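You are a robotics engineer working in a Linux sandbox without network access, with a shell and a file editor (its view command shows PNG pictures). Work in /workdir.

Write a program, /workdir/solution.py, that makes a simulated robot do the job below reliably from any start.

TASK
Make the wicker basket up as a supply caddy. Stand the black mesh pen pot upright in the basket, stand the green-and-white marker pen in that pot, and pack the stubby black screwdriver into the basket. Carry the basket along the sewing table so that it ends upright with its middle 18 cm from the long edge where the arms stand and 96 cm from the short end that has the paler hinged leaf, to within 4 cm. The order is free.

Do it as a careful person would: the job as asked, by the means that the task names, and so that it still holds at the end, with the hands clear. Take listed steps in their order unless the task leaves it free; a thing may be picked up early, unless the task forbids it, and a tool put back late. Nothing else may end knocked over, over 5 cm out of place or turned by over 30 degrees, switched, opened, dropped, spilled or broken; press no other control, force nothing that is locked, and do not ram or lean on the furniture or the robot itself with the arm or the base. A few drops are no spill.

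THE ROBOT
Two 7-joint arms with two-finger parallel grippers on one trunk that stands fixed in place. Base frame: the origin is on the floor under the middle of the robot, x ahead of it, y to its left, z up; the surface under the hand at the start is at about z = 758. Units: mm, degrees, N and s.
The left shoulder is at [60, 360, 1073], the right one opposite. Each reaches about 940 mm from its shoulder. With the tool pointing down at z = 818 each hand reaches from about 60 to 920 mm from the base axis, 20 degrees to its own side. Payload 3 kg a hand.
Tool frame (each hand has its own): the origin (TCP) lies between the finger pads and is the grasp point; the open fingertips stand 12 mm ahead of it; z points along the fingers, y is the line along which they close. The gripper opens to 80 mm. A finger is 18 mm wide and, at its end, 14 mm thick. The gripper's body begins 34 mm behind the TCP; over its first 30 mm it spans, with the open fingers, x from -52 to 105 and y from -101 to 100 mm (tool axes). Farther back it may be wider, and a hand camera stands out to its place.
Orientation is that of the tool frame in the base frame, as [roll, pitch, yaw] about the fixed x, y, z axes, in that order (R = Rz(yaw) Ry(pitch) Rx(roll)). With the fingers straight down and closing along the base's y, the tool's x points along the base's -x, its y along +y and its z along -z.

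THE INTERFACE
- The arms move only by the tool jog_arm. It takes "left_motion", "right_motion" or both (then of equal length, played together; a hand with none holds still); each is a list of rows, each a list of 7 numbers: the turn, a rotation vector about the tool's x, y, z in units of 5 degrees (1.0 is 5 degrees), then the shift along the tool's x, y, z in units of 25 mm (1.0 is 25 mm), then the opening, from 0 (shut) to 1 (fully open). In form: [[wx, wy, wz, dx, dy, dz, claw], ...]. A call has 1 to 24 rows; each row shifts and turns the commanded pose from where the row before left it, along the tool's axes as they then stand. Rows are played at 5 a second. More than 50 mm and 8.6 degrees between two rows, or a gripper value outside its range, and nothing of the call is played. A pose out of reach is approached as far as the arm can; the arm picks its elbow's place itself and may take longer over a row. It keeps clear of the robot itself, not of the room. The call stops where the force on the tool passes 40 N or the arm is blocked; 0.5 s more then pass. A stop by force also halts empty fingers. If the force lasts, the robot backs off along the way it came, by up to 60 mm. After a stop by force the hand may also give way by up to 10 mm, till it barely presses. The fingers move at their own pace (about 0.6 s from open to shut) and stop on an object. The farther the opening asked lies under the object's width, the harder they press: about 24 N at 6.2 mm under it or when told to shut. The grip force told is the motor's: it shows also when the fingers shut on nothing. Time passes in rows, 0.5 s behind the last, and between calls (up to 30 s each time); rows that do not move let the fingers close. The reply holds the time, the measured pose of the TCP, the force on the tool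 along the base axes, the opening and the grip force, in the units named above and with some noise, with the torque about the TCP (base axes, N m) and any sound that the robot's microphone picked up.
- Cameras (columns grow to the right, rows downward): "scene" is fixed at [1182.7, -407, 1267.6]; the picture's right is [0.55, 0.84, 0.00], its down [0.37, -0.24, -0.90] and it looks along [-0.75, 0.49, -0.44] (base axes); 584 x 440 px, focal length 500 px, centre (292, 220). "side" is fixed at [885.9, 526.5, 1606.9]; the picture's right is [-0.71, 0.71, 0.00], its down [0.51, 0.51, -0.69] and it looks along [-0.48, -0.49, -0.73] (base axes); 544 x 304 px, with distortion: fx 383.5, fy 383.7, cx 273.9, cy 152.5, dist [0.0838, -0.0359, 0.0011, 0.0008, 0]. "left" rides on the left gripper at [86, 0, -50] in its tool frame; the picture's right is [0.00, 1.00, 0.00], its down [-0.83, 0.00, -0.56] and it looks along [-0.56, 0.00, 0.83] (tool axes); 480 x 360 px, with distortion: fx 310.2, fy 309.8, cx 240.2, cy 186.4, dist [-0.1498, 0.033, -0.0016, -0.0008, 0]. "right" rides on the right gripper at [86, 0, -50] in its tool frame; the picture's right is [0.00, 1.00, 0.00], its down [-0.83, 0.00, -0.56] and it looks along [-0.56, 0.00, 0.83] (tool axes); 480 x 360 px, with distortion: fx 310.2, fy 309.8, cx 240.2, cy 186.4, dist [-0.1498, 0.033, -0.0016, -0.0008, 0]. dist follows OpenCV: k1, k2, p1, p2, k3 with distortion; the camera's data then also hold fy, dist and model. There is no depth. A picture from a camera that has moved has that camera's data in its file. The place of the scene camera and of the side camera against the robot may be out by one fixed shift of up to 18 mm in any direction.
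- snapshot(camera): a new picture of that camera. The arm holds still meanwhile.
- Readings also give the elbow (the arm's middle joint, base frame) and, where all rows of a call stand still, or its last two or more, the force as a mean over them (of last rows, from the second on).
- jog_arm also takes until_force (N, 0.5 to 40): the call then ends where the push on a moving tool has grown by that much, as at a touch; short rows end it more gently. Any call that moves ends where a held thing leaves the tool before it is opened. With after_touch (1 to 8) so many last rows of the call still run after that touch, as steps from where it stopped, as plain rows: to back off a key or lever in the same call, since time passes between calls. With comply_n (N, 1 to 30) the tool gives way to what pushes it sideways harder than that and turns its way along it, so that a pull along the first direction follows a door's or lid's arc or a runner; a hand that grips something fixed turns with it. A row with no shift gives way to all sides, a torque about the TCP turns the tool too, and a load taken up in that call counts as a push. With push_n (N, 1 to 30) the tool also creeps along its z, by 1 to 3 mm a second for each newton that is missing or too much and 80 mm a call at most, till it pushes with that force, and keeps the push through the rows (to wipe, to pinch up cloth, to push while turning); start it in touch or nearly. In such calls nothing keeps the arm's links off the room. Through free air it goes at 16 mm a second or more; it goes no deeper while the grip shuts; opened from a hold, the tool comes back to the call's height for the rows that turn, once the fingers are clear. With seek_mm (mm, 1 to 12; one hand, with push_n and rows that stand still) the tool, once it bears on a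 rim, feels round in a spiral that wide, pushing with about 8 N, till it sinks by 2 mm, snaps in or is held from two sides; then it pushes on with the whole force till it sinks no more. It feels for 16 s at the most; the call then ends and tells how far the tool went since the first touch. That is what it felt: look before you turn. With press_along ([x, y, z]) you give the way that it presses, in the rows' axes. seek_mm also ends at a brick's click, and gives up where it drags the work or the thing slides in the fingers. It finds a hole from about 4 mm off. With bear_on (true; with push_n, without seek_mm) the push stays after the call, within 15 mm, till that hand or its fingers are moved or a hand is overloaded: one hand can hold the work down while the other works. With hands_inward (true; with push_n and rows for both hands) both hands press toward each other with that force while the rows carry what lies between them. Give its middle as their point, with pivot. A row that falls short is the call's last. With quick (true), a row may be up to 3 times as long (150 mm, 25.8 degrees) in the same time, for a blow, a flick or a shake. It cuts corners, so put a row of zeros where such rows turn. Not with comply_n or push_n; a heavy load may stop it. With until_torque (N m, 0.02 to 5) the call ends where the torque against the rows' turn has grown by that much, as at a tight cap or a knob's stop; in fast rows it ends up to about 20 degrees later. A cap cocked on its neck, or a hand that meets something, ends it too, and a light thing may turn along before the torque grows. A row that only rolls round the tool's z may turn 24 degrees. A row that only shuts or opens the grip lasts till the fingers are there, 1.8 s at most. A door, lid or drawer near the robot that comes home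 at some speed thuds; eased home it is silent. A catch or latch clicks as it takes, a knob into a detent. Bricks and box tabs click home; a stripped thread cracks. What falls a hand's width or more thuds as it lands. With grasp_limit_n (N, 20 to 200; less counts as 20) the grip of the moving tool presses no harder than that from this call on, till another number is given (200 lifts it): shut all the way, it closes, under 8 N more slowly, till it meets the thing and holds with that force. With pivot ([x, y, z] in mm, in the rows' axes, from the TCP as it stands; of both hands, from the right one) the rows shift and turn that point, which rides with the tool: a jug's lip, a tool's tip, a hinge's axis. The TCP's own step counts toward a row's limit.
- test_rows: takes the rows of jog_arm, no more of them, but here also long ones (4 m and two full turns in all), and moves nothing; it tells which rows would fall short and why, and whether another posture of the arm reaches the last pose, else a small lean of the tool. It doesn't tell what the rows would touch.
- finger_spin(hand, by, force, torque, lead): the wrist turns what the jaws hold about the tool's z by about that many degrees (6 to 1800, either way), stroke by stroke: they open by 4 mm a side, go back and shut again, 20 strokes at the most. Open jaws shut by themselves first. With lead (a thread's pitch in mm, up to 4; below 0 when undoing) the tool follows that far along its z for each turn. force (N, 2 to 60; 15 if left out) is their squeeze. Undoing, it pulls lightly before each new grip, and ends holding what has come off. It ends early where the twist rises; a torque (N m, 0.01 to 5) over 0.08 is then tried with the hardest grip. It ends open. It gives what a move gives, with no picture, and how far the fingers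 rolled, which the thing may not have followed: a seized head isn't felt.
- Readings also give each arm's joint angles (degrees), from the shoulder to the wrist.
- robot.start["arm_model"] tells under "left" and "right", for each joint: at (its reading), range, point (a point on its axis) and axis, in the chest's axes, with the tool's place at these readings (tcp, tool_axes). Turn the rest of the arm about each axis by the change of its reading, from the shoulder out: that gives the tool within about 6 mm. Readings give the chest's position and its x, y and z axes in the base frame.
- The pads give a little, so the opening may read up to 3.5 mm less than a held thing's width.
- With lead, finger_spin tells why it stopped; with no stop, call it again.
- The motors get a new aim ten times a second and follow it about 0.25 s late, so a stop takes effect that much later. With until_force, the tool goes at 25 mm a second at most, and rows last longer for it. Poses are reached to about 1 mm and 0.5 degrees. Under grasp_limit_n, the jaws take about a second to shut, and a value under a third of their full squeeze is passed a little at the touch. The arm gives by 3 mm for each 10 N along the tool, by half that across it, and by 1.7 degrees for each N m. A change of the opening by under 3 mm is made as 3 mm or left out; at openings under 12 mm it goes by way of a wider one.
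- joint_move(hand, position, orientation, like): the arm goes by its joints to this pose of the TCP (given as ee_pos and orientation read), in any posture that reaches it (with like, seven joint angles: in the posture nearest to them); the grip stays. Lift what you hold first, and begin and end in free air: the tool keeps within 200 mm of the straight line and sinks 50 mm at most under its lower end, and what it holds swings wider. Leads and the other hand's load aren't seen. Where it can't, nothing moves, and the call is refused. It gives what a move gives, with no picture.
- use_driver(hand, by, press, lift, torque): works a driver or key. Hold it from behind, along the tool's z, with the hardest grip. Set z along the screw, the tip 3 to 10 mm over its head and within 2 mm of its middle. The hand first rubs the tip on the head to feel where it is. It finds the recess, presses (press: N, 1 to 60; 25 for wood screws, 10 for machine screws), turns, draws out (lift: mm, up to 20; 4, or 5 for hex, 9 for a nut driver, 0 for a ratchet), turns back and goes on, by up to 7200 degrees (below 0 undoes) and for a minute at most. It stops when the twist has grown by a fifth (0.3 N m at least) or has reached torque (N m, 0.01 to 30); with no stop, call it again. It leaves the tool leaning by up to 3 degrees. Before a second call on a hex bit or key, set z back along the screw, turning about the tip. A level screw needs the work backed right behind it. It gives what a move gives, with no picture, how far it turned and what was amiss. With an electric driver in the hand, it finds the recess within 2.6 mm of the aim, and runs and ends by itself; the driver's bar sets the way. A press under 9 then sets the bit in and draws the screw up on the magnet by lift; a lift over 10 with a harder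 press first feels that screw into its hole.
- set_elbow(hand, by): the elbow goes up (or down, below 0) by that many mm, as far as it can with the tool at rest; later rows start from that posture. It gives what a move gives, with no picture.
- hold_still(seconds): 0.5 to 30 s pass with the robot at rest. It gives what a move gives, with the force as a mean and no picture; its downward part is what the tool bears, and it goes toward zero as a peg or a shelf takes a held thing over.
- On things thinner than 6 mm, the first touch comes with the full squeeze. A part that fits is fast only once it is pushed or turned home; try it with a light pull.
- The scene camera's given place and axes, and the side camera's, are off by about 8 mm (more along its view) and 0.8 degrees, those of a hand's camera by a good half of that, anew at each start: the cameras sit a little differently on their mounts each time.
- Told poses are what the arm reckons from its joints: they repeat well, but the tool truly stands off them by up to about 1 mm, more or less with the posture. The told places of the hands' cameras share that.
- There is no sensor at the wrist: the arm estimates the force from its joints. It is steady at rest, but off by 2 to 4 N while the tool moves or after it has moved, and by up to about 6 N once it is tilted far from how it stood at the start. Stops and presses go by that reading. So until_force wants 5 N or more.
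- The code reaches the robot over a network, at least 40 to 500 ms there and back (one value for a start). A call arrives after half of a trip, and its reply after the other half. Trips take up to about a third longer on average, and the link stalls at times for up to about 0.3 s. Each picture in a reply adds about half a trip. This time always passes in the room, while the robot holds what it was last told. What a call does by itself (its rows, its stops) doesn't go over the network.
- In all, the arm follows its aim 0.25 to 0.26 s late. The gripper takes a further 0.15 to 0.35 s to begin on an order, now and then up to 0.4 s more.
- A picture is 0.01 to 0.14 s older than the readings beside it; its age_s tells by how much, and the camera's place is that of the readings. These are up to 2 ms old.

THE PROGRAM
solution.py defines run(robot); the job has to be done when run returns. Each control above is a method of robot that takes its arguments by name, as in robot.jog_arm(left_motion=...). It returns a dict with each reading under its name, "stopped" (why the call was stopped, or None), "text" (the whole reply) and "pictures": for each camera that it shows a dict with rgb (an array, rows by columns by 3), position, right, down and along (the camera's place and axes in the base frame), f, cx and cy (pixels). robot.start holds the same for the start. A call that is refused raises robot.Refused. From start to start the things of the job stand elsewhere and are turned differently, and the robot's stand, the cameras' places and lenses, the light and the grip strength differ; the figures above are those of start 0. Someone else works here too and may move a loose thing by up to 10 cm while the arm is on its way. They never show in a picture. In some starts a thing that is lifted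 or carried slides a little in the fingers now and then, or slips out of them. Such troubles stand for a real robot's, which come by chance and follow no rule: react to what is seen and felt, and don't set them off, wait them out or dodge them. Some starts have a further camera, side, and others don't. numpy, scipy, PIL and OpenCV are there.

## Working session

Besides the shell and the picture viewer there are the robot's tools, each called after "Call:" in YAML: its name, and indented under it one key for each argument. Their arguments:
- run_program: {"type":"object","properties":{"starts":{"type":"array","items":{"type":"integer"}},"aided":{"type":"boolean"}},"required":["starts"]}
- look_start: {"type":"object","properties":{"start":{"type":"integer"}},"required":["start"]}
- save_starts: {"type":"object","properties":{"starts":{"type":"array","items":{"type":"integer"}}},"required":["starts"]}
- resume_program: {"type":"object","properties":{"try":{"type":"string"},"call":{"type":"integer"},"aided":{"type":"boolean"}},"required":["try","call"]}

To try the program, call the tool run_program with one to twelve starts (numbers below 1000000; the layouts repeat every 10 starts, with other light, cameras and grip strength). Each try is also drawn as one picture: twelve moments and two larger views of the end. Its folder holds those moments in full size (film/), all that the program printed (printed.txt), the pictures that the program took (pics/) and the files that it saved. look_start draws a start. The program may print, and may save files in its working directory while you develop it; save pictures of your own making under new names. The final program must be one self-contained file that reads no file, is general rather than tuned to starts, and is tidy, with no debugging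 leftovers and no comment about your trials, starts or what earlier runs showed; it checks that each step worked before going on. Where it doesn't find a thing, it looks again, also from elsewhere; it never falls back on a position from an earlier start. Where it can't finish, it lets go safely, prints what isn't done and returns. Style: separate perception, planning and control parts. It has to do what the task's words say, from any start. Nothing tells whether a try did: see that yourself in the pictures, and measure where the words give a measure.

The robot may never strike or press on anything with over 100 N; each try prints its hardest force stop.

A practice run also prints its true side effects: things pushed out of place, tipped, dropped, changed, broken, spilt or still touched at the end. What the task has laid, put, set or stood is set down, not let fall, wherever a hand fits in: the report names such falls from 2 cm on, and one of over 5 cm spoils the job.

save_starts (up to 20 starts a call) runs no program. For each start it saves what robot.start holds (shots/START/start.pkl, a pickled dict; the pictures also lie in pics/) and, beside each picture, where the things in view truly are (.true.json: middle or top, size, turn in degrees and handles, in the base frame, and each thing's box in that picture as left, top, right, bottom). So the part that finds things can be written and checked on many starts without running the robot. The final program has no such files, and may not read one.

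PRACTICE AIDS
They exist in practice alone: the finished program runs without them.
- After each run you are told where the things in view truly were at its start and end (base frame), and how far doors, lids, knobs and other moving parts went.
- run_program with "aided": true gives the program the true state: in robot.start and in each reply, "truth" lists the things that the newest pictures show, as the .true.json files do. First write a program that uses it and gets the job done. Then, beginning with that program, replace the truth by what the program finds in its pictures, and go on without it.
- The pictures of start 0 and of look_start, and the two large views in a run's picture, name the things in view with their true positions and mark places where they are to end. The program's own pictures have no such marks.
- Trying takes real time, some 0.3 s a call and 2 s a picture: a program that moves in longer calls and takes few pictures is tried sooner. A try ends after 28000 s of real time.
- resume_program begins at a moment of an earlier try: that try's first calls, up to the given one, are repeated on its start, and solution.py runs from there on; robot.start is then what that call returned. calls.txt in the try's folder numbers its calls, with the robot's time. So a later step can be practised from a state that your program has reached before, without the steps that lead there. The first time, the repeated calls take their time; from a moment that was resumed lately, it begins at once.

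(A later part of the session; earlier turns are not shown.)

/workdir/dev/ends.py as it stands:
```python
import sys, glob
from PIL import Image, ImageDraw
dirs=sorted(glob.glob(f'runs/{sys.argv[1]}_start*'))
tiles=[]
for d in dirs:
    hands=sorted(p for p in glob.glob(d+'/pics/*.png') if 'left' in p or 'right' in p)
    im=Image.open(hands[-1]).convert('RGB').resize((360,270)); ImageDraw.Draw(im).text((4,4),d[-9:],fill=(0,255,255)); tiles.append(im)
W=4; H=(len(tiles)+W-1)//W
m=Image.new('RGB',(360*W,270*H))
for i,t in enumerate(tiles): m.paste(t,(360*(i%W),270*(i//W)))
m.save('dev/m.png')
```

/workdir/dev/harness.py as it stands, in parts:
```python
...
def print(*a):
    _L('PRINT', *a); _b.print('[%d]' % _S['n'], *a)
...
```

View /workdir/dev/m.png

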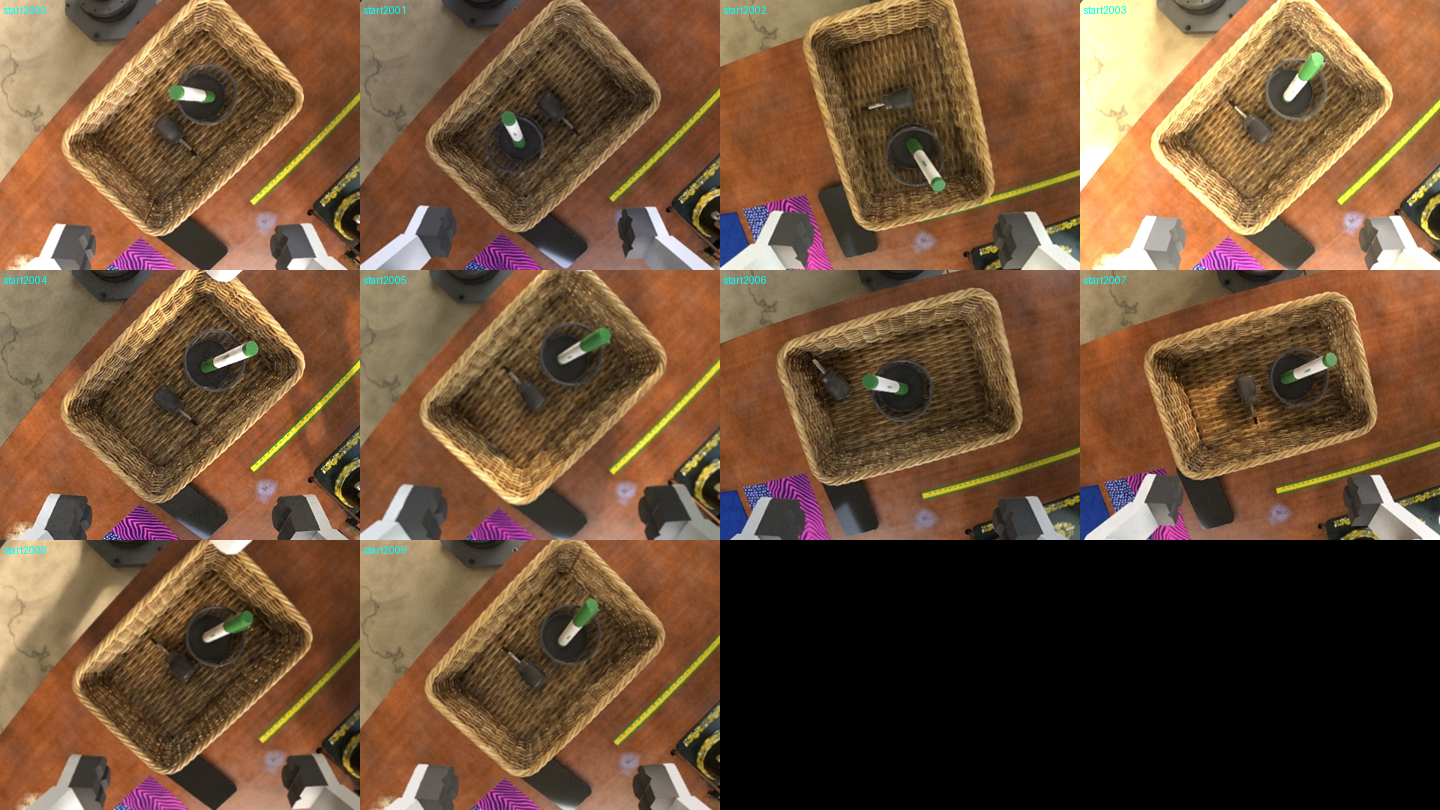

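Call:
run_program:
  starts: [3110,3121,3132,3143,3154,3165,3176,3187,3198,3209]

```text
start 3110: the program ran to its end; ended at 297 s after 143 calls; force stops 0; side effects: none; picture: runs/044_start3110/film.png
truly, at the start (base frame, mm): pen pot middle [518.0, 365.0, 807.0], turned 29.0 degrees; basket top [660.0, 100.0, 766.0], turned -90.0 degrees; marker pen middle [718.0, -133.0, 767.0], turned 12.0 degrees; stubby screwdriver middle [683.0, -239.0, 774.0], turned -87.0 degrees; finished-work basket middle [660.0, 100.0, 808.0], turned -90.0 degrees; table front top [660.0, -60.0, 758.0], turned -90.0 degrees; mobile phone middle [835.0, -315.0, 762.0], turned -86.0 degrees
truly, at the end (base frame, mm): pen pot middle [655.0, -106.0, 815.0], turned 26.0 degrees; basket top [657.0, -156.0, 766.0], turned -90.0 degrees; marker pen middle [645.0, -115.0, 835.0], turned 47.0 degrees; stubby screwdriver middle [673.0, -186.0, 782.0], turned -2.0 degrees; finished-work basket middle [657.0, -156.0, 808.0], turned -90.0 degrees; table front top [660.0, -60.0, 758.0], turned -90.0 degrees
truly, parts that move: foot pressure screw turns from -180 (shut) to 180 (open) degrees: 0 at the start, 0 to 0 on the way, 0 at the end; needle bar slides from -3 (shut) to 29 (open) mm: 7.7 at the start, 7.7 to 7.7 on the way, 7.7 at the end; presser foot slides from 0 (shut) to 10 (open) mm: 1 at the start, 1 to 1 on the way, 1 at the end; hand wheel turns from 0 (shut) to 360 (open) degrees: -0 at the start, -0 to -0 on the way, -0 at the end; slide plate slides from 0 (shut) to 52 (open) mm: 0 at the start, 0 to 0 on the way, 0 at the end; left table drawer slides from 0 (shut) to 240 (open) mm: 0 at the start, 0 to 0 on the way, 0 at the end; table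 leaf turns from 0 (shut) to 119 (open) degrees: -0 at the start, -0 to -0 on the way, -0 at the end; stitch length lever turns from 30 (shut) to -28 (open) degrees: 22 at the start, 22 to 22 on the way, 22 at the end
Setback: the screwdriver has been moved.
Done: the caddy is made up and stands at its place.

start 3121: the program ran to its end; ended at 209 s after 110 calls; force stops 0; side effects: none; picture: runs/044_start3121/film.png
truly, at the start (base frame, mm): pen pot middle [546.0, 476.0, 807.0], turned 116.0 degrees; basket top [639.0, 8.0, 766.0], turned -81.0 degrees; marker pen middle [589.0, -487.0, 767.0], turned -105.0 degrees; stubby screwdriver middle [834.0, -305.0, 774.0], turned -66.0 degrees; finished-work basket middle [639.0, 8.0, 808.0], turned -81.0 degrees; table front top [660.0, -160.0, 758.0], turned -90.0 degrees
truly, at the end (base frame, mm): pen pot middle [653.0, -309.0, 815.0], turned 106.0 degrees; basket top [650.0, -257.0, 766.0], turned -89.0 degrees; marker pen middle [655.0, -302.0, 831.0], turned -144.0 degrees; stubby screwdriver middle [667.0, -233.0, 782.0], turned -1.0 degrees; finished-work basket middle [650.0, -257.0, 808.0], turned -89.0 degrees; table front top [660.0, -160.0, 758.0], turned -90.0 degrees
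truly, parts that move: winder spindle turns from 0 (shut) to 360 (open) degrees: 0 at the start, 0 to 0 on the way, 0 at the end; foot pressure screw turns from -180 (shut) to 180 (open) degrees: 0 at the start, 0 to 0 on the way, 0 at the end; thread take-up lever slides from -35 (shut) to 12 (open) mm: -0 at the start, -0 to -0 on the way, -0 at the end; hand crank turns from 0 (shut) to 360 (open) degrees: -0 at the start, -0 to -0 on the way, -0 at the end; hand wheel turns from 0 (shut) to 360 (open) degrees: -0 at the start, -0 to -0 on the way, -0 at the end; bobbin winder lever turns from 0 (shut) to 50 (open) degrees: 0 at the start, 0 to 0 on the way, 0 at the end; needle bar slides from -3 (shut) to 29 (open) mm: 7.7 at the start, 7.7 to 7.7 on the way, 7.7 at the end; stitch length lever turns from 30 (shut) to -28 (open) degrees: 22 at the start, 22 to 22 on the way, 22 at the end
Done: the caddy is made up and stands at its place.

start 3132: the program ran to its end; ended at 228 s after 117 calls; force stops 0; side effects: none; picture: runs/044_start3132/film.png
truly, at the start (base frame, mm): pen pot middle [536.0, 446.0, 807.0], turned 126.0 degrees; basket top [644.0, 21.0, 766.0], turned 3.0 degrees; marker pen middle [535.0, -372.0, 767.0], turned -114.0 degrees; stubby screwdriver middle [606.0, -485.0, 774.0], turned -159.0 degrees; finished-work basket middle [644.0, 21.0, 808.0], turned 3.0 degrees; table front top [610.0, -110.0, 758.0], turned -90.0 degrees; mobile phone middle [785.0, -365.0, 762.0], turned -86.0 degrees
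truly, at the end (base frame, mm): pen pot middle [674.0, -212.0, 815.0], turned 91.0 degrees; basket top [614.0, -214.0, 766.0], turned 0.0 degrees; marker pen middle [687.0, -204.0, 835.0], turned -150.0 degrees; stubby screwdriver middle [591.0, -234.0, 782.0], turned -90.0 degrees; finished-work basket middle [614.0, -214.0, 808.0], turned 0.0 degrees; table front top [610.0, -110.0, 758.0], turned -90.0 degrees
truly, parts that move: winder spindle turns from 0 (shut) to 360 (open) degrees: 0 at the start, 0 to 0 on the way, 0 at the end; foot pressure screw turns from -180 (shut) to 180 (open) degrees: 0 at the start, 0 to 0 on the way, 0 at the end; stitch length lever turns from 30 (shut) to -28 (open) degrees: 22 at the start, 22 to 22 on the way, 22 at the end; middle table drawer slides from 0 (shut) to 240 (open) mm: 0 at the start, 0 to 0 on the way, 0 at the end; right table drawer slides from 0 (shut) to 240 (open) mm: 0 at the start, 0 to 0 on the way, 0 at the end; needle bar slides from -3 (shut) to 29 (open) mm: 7.7 at the start, 7.7 to 7.7 on the way, 7.7 at the end; presser foot slides from 0 (shut) to 10 (open) mm: 1 at the start, 1 to 1 on the way, 1 at the end; hand wheel turns from 0 (shut) to 360 (open) degrees: -0 at the start, -0 to -0 on the way, -0 at the end
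Done: the caddy is made up and stands at its place.

start 3143: the program ran to its end; ended at 409 s after 210 calls; force stops 0; side effects: none; picture: runs/044_start3143/film.png
truly, at the start (base frame, mm): pen pot middle [668.0, 373.0, 807.0], turned 105.0 degrees; basket top [660.0, 116.0, 766.0], turned -91.0 degrees; marker pen middle [839.0, -207.0, 767.0], turned -159.0 degrees; stubby screwdriver middle [550.0, -163.0, 774.0], turned -25.0 degrees; finished-work basket middle [660.0, 116.0, 808.0], turned -91.0 degrees; table front top [660.0, -110.0, 758.0], turned -90.0 degrees
truly, at the end (base frame, mm): pen pot middle [648.0, -150.0, 815.0], turned 136.0 degrees; basket top [648.0, -208.0, 766.0], turned -90.0 degrees; marker pen middle [658.0, -135.0, 836.0], turned 65.0 degrees; stubby screwdriver middle [669.0, -233.0, 782.0], turned 1.0 degrees; finished-work basket middle [648.0, -208.0, 808.0], turned -90.0 degrees; table front top [660.0, -110.0, 758.0], turned -90.0 degrees
truly, parts that move: foot pressure screw turns from -180 (shut) to 180 (open) degrees: 0 at the start, 0 to 0 on the way, 0 at the end; needle bar slides from -3 (shut) to 29 (open) mm: 7.7 at the start, 7.7 to 7.7 on the way, 7.7 at the end; thread tension dial turns from -120 (shut) to 120 (open) degrees: 0 at the start, 0 to 0 on the way, 0 at the end; middle table drawer slides from 0 (shut) to 240 (open) mm: 0 at the start, 0 to 0 on the way, 0 at the end; stitch length lever turns from 30 (shut) to -28 (open) degrees: 22 at the start, 22 to 22 on the way, 22 at the end; presser foot slides from 0 (shut) to 10 (open) mm: 1 at the start, 1 to 1 on the way, 1 at the end; winder spindle turns from 0 (shut) to 360 (open) degrees: 0 at the start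, 0 to 0 on the way, 0 at the end; slide plate slides from 0 (shut) to 52 (open) mm: 0 at the start, 0 to 0 on the way, 0 at the end
Setback: the marker has left the right hand.
Setback: the marker has left the right hand.
Setback: the marker has left the right hand.
Setback: the marker has left the right hand.
Done: the caddy is made up and stands at its place.

start 3154: the program ran to its end; ended at 258 s after 133 calls; force stops 0; side effects: none; picture: runs/044_start3154/film.png
truly, at the start (base frame, mm): pen pot middle [693.0, 449.0, 807.0], turned -60.0 degrees; basket top [660.0, 50.0, 766.0], turned -90.0 degrees; marker pen middle [658.0, -384.0, 767.0], turned -142.0 degrees; stubby screwdriver middle [766.0, -176.0, 774.0], turned 19.0 degrees; finished-work basket middle [660.0, 50.0, 808.0], turned -90.0 degrees; table front top [660.0, -110.0, 758.0], turned -90.0 degrees; mobile phone middle [835.0, -365.0, 762.0], turned -86.0 degrees
truly, at the end (base frame, mm): pen pot middle [660.0, -151.0, 815.0], turned -92.0 degrees; basket top [657.0, -204.0, 766.0], turned -91.0 degrees; marker pen middle [667.0, -135.0, 836.0], turned -127.0 degrees; stubby screwdriver middle [674.0, -232.0, 782.0], turned 2.0 degrees; finished-work basket middle [657.0, -204.0, 808.0], turned -91.0 degrees; table front top [660.0, -110.0, 758.0], turned -90.0 degrees
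truly, parts that move: foot pressure screw turns from -180 (shut) to 180 (open) degrees: 0 at the start, 0 to 0 on the way, 0 at the end; winder spindle turns from 0 (shut) to 360 (open) degrees: 0 at the start, 0 to 0 on the way, 0 at the end; needle bar slides from -3 (shut) to 29 (open) mm: 7.7 at the start, 7.7 to 7.7 on the way, 7.7 at the end; stitch length lever turns from 30 (shut) to -28 (open) degrees: 22 at the start, 22 to 22 on the way, 22 at the end; thread tension dial turns from -120 (shut) to 120 (open) degrees: 0 at the start, 0 to 0 on the way, 0 at the end; presser foot slides from 0 (shut) to 10 (open) mm: 1 at the start, 1 to 1 on the way, 1 at the end; hand wheel turns from 0 (shut) to 360 (open) degrees: -0 at the start, -0 to -0 on the way, -0 at the end; hand crank turns from 0 (shut) to 360 (open) degrees: -0 at the start, -0 to -0 on the way, -0 at the end
Done: the caddy is made up and stands at its place.

start 3165: the program ran to its end; ended at 241 s after 104 calls; force stops 0; side effects: none; picture: runs/044_start3165/film.png
truly, at the start (base frame, mm): pen pot middle [579.0, 404.0, 807.0], turned 75.0 degrees; basket top [647.0, 167.0, 766.0], turned 88.0 degrees; marker pen middle [596.0, -359.0, 767.0], turned -7.0 degrees; stubby screwdriver middle [829.0, -216.0, 774.0], turned 103.0 degrees; finished-work basket middle [647.0, 167.0, 808.0], turned 88.0 degrees; table front top [660.0, -110.0, 758.0], turned -90.0 degrees
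truly, at the end (base frame, mm): pen pot middle [657.0, -164.0, 815.0], turned 76.0 degrees; basket top [653.0, -210.0, 766.0], turned 90.0 degrees; marker pen middle [666.0, -150.0, 836.0], turned 53.0 degrees; stubby screwdriver middle [628.0, -233.0, 782.0], turned 171.0 degrees; finished-work basket middle [653.0, -210.0, 808.0], turned 90.0 degrees; table front top [660.0, -110.0, 758.0], turned -90.0 degrees
truly, parts that move: foot pressure screw turns from -180 (shut) to 180 (open) degrees: 0 at the start, 0 to 0 on the way, 0 at the end; needle bar slides from -3 (shut) to 29 (open) mm: 7.7 at the start, 7.7 to 7.7 on the way, 7.7 at the end; stitch length lever turns from 30 (shut) to -28 (open) degrees: 22 at the start, 22 to 22 on the way, 22 at the end; hand crank turns from 0 (shut) to 360 (open) degrees: -0 at the start, -0 to -0 on the way, -0 at the end; hand wheel turns from 0 (shut) to 360 (open) degrees: -0 at the start, -0 to -0 on the way, -0 at the end; winder spindle turns from 0 (shut) to 360 (open) degrees: 0 at the start, 0 to 0 on the way, 0 at the end; bobbin winder lever turns from 0 (shut) to 50 (open) degrees: 0 at the start, 0 to 0 on the way, 0 at the end; middle table drawer slides from 0 (shut) to 240 (open) mm: 0 at the start, 0 to 0 on the way, 0 at the end
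Setback: the screwdriver has left the right hand.
Done: the caddy is made up and stands at its place.

start 3176: the program ran to its end; ended at 235 s after 113 calls; force stops 0; side effects: none; picture: runs/044_start3176/film.png
truly, at the start (base frame, mm): pen pot middle [540.0, 419.0, 807.0], turned -180.0 degrees; basket top [610.0, 100.0, 766.0], turned -90.0 degrees; marker pen middle [509.0, -167.0, 767.0], turned 36.0 degrees; stubby screwdriver middle [627.0, -431.0, 774.0], turned 105.0 degrees; finished-work basket middle [610.0, 100.0, 808.0], turned -90.0 degrees; table front top [610.0, -60.0, 758.0], turned -90.0 degrees; mobile phone middle [785.0, -315.0, 762.0], turned -86.0 degrees; thread take-up lever middle [1000.0, 213.0, 920.0], slid to -0.0 (shut -35.0, open 12.0); foot pressure screw middle [1018.0, 196.0, 956.0], turned to 0.0 degrees (shut -180.0, open 180.0); phone pouch middle [895.0, 259.0, 765.0], its own corners [[737.0, 294.0, 759.0], [737.0, 200.0, 759.0], [1008.0, 193.0, 761.0], [1027.0, 324.0, 764.0]], 100% lying open
truly, at the end (base frame, mm): pen pot middle [603.0, -100.0, 815.0], turned -151.0 degrees; basket top [602.0, -156.0, 766.0], turned -90.0 degrees; marker pen middle [596.0, -108.0, 833.0], turned 47.0 degrees; stubby screwdriver middle [618.0, -181.0, 782.0], turned 1.0 degrees; finished-work basket middle [602.0, -156.0, 808.0], turned -90.0 degrees; table front top [610.0, -60.0, 758.0], turned -90.0 degrees
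truly, parts that move: thread take-up lever slides from -35 (shut) to 12 (open) mm: -0 at the start, -0 to -0 on the way, -0 at the end; foot pressure screw turns from -180 (shut) to 180 (open) degrees: 0 at the start, 0 to 0 on the way, 0 at the end; winder spindle turns from 0 (shut) to 360 (open) degrees: 0 at the start, 0 to 0 on the way, 0 at the end; needle bar slides from -3 (shut) to 29 (open) mm: 7.7 at the start, 7.7 to 7.7 on the way, 7.7 at the end; bobbin winder lever turns from 0 (shut) to 50 (open) degrees: 0 at the start, 0 to 0 on the way, 0 at the end; stitch length lever turns from 30 (shut) to -28 (open) degrees: 22 at the start, 22 to 22 on the way, 22 at the end; hand crank turns from 0 (shut) to 360 (open) degrees: -0 at the start, -0 to -0 on the way, -0 at the end; hand wheel turns from 0 (shut) to 360 (open) degrees: -0 at the start, -0 to -0 on the way, -0 at the end
Done: the caddy is made up and stands at its place.

start 3187: the program ran to its end; ended at 257 s after 128 calls; force stops 0; side effects: none; picture: runs/044_start3187/film.png
truly, at the start (base frame, mm): pen pot middle [539.0, 602.0, 807.0], turned -72.0 degrees; basket top [590.0, 130.0, 766.0], turned -98.0 degrees; marker pen middle [625.0, -351.0, 767.0], turned 145.0 degrees; stubby screwdriver middle [620.0, -179.0, 774.0], turned -112.0 degrees; finished-work basket middle [590.0, 130.0, 808.0], turned -98.0 degrees; table front top [610.0, -60.0, 758.0], turned -90.0 degrees
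truly, at the end (base frame, mm): pen pot middle [600.0, -143.0, 815.0], turned -66.0 degrees; basket top [601.0, -162.0, 766.0], turned -91.0 degrees; marker pen middle [591.0, -127.0, 836.0], turned -61.0 degrees; stubby screwdriver middle [587.0, -222.0, 782.0], turned -3.0 degrees; finished-work basket middle [601.0, -162.0, 808.0], turned -91.0 degrees; table front top [610.0, -60.0, 758.0], turned -90.0 degrees
truly, parts that move: foot pressure screw turns from -180 (shut) to 180 (open) degrees: 0 at the start, 0 to 0 on the way, 0 at the end; thread take-up lever slides from -35 (shut) to 12 (open) mm: -0 at the start, -0 to -0 on the way, -0 at the end; winder spindle turns from 0 (shut) to 360 (open) degrees: 0 at the start, 0 to 0 on the way, 0 at the end; needle bar slides from -3 (shut) to 29 (open) mm: 7.7 at the start, 7.7 to 7.7 on the way, 7.7 at the end; hand wheel turns from 0 (shut) to 360 (open) degrees: -0 at the start, -0 to -0 on the way, -0 at the end; table leaf turns from 0 (shut) to 119 (open) degrees: -0 at the start, -0 to -0 on the way, -0 at the end; thread tension dial turns from -120 (shut) to 120 (open) degrees: 0 at the start, 0 to 0 on the way, 0 at the end; presser foot slides from 0 (shut) to 10 (open) mm: 1 at the start, 1 to 1 on the way, 1 at the end
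Setback: the screwdriver has left the right hand.
Setback: the screwdriver has left the right hand.
Done: the caddy is made up and stands at its place.

start 3198: the program ran to its end; ended at 272 s after 137 calls; force stops 0; side effects: none; picture: runs/044_start3198/film.png
truly, at the start (base frame, mm): pen pot middle [701.0, 333.0, 807.0], turned -91.0 degrees; basket top [660.0, 0.0, 766.0], turned -90.0 degrees; marker pen middle [592.0, -372.0, 767.0], turned 94.0 degrees; stubby screwdriver middle [765.0, -286.0, 774.0], turned 140.0 degrees; finished-work basket middle [660.0, 0.0, 808.0], turned -90.0 degrees; table front top [660.0, -160.0, 758.0], turned -90.0 degrees
truly, at the end (base frame, mm): pen pot middle [655.0, -203.0, 815.0], turned -155.0 degrees; basket top [653.0, -258.0, 766.0], turned -90.0 degrees; marker pen middle [668.0, -188.0, 837.0], turned 58.0 degrees; stubby screwdriver middle [673.0, -282.0, 782.0], turned 2.0 degrees; finished-work basket middle [653.0, -258.0, 808.0], turned -90.0 degrees; table front top [660.0, -160.0, 758.0], turned -90.0 degrees
truly, parts that move: stitch length lever turns from 30 (shut) to -28 (open) degrees: 22 at the start, 22 to 22 on the way, 22 at the end; hand crank turns from 0 (shut) to 360 (open) degrees: -0 at the start, -0 to -0 on the way, -0 at the end; hand wheel turns from 0 (shut) to 360 (open) degrees: -0 at the start, -0 to -0 on the way, -0 at the end; winder spindle turns from 0 (shut) to 360 (open) degrees: 0 at the start, 0 to 0 on the way, 0 at the end; bobbin winder lever turns from 0 (shut) to 50 (open) degrees: 0 at the start, 0 to 0 on the way, 0 at the end; foot pressure screw turns from -180 (shut) to 180 (open) degrees: 0 at the start, 0 to 0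 on the way, 0 at the end; presser foot slides from 0 (shut) to 10 (open) mm: 1 at the start, 1 to 1 on the way, 1 at the end; needle bar slides from -3 (shut) to 29 (open) mm: 7.7 at the start, 7.7 to 7.7 on the way, 7.7 at the end
Setback: the screwdriver is not where it was.
Setback: the marker has left the right hand.
Done: the caddy is made up and stands at its place.

start 3209: the program ran to its end; ended at 243 s after 114 calls; force stops 0; side effects: none; picture: runs/044_start3209/film.png
truly, at the start (base frame, mm): pen pot middle [542.0, 422.0, 807.0], turned 113.0 degrees; basket top [623.0, 16.0, 766.0], turned 101.0 degrees; marker pen middle [572.0, -299.0, 767.0], turned -108.0 degrees; stubby screwdriver middle [663.0, -576.0, 774.0], turned -152.0 degrees; finished-work basket middle [623.0, 16.0, 808.0], turned 101.0 degrees; table front top [660.0, -160.0, 758.0], turned -90.0 degrees
truly, at the end (base frame, mm): pen pot middle [652.0, -201.0, 815.0], turned 66.0 degrees; basket top [652.0, -257.0, 766.0], turned 90.0 degrees; marker pen middle [651.0, -184.0, 836.0], turned 95.0 degrees; stubby screwdriver middle [633.0, -288.0, 782.0], turned -177.0 degrees; finished-work basket middle [652.0, -257.0, 808.0], turned 90.0 degrees; table front top [660.0, -160.0, 758.0], turned -90.0 degrees
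truly, parts that move: foot pressure screw turns from -180 (shut) to 180 (open) degrees: 0 at the start, 0 to 0 on the way, 0 at the end; middle table drawer slides from 0 (shut) to 240 (open) mm: 0 at the start, 0 to 0 on the way, 0 at the end; right table drawer slides from 0 (shut) to 240 (open) mm: 0 at the start, 0 to 0 on the way, 0 at the end; stitch length lever turns from 30 (shut) to -28 (open) degrees: 22 at the start, 22 to 22 on the way, 22 at the end; needle bar slides from -3 (shut) to 29 (open) mm: 7.7 at the start, 7.7 to 7.7 on the way, 7.7 at the end; presser foot slides from 0 (shut) to 10 (open) mm: 1 at the start, 1 to 1 on the way, 1 at the end; left table drawer slides from 0 (shut) to 240 (open) mm: 0 at the start, 0 to 0 on the way, 0 at the end; table leaf turns from 0 (shut) to 119 (open) degrees: -0 at the start, -0 to -0 on the way, -0 at the end
Done: the caddy is made up and stands at its place.
```

```bash
cd /workdir; cmp solution.py dev/final_v2.py && cmp solution.py runs/044_start3110/solution.py && echo "same file as tried"; grep -nE "open\(|pickle|truth|harness|start[0-9]|TODO|import os|np\.load" solution.py; python3 dev/ends.py 044; python3 - <<'EOF'
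import numpy as np
E={3110:((657,-156),(660,-60)),3121:((650,-257),(660,-160)),3132:((614,-214),(610,-110)),3143:((648,-208),(660,-110)),3154:((657,-204),(660,-110)),3165:((653,-210),(660,-110)),3176:((602,-156),(610,-60)),3187:((601,-162),(610,-60)),3198:((653,-258),(660,-160)),3209:((652,-257),(660,-160))}
print({k:round(float(np.hypot(b[0]-t[0],b[1]-t[1]+100)),1) for k,(b,t) in E.items()})
EOF
grep -c "has left" runs/043_start*/printed.txt runs/044_start*/printed.txt
```

```text
same file as tried
{3110: 5.0, 3121: 10.4, 3132: 5.7, 3143: 12.2, 3154: 6.7, 3165: 7.0, 3176: 8.9, 3187: 9.2, 3198: 7.3, 3209: 8.5}
runs/043_start2000/printed.txt:1
runs/043_start2001/printed.txt:2
runs/043_start2002/printed.txt:0
runs/043_start2003/printed.txt:0
runs/043_start2004/printed.txt:0
runs/043_start2005/printed.txt:0
runs/043_start2006/printed.txt:1
runs/043_start2007/printed.txt:1
runs/043_start2008/printed.txt:0
runs/043_start2009/printed.txt:0
runs/044_start3110/printed.txt:0
runs/044_start3121/printed.txt:0
runs/044_start3132/printed.txt:0
runs/044_start3143/printed.txt:4
runs/044_start3154/printed.txt:0
runs/044_start3165/printed.txt:1
runs/044_start3176/printed.txt:0
runs/044_start3187/printed.txt:2
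runs/044_start3198/printed.txt:1
runs/044_start3209/printed.txt:0
```

View /workdir/dev/m.png

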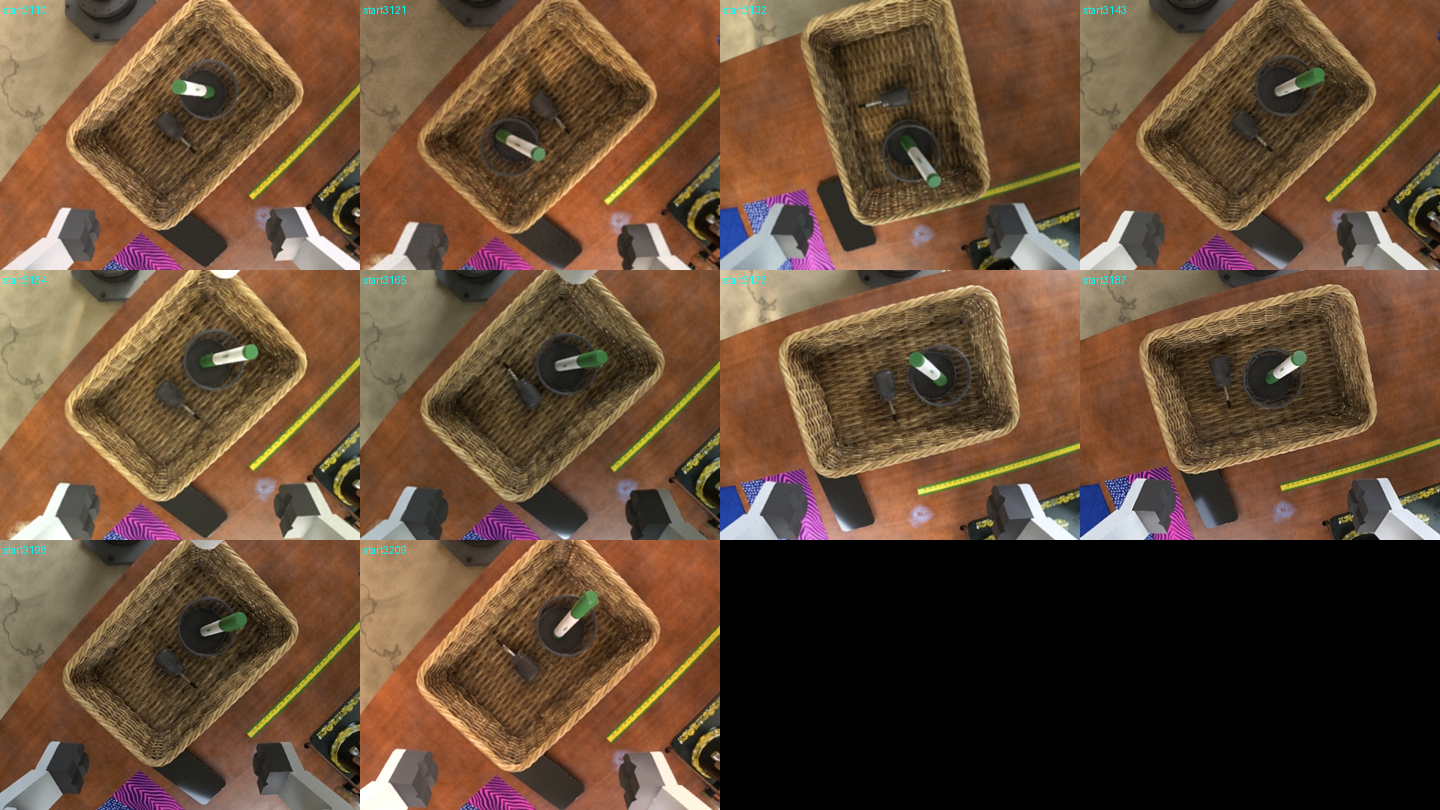

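```bash
cd /workdir; python3 - <<'EOF'
import glob
from PIL import Image, ImageDraw
rows=[]
for d in ('runs/044_start3165','runs/044_start3187'):
    ps=sorted(p for p in glob.glob(d+'/pics/*.png') if ('left' in p or 'right' in p) and '000_' not in p)[3:15]
    for p in ps:
        im=Image.open(p).convert('RGB').resize((240,180)); ImageDraw.Draw(im).text((3,3),d[-4:]+' '+p.split('/')[-1][:-4],fill=(0,255,255)); rows.append(im)
m=Image.new('RGB',(240*6,180*4))
for i,t in enumerate(rows): m.paste(t,(240*(i%6),180*(i//6)))
m.save('dev/m.png')
EOF
```

```text
(no output)
```

View /workdir/dev/m.png

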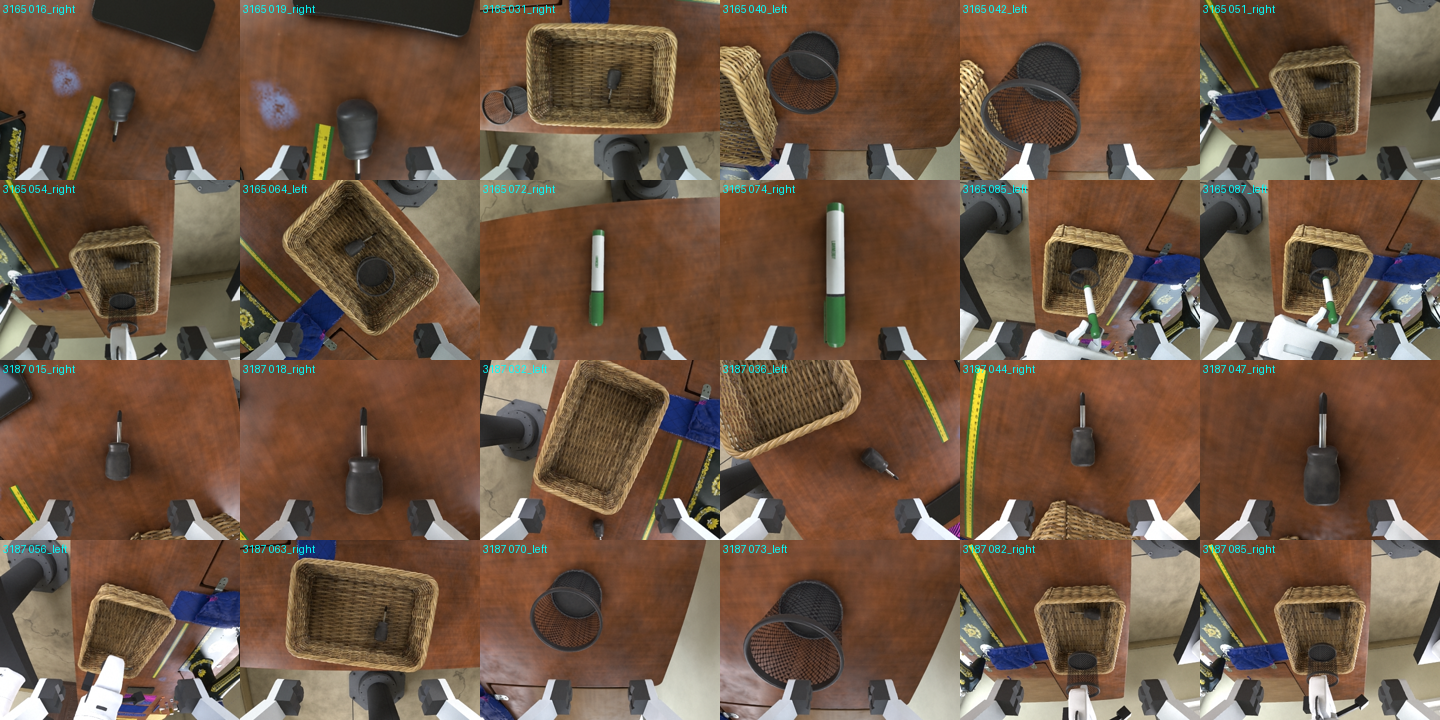

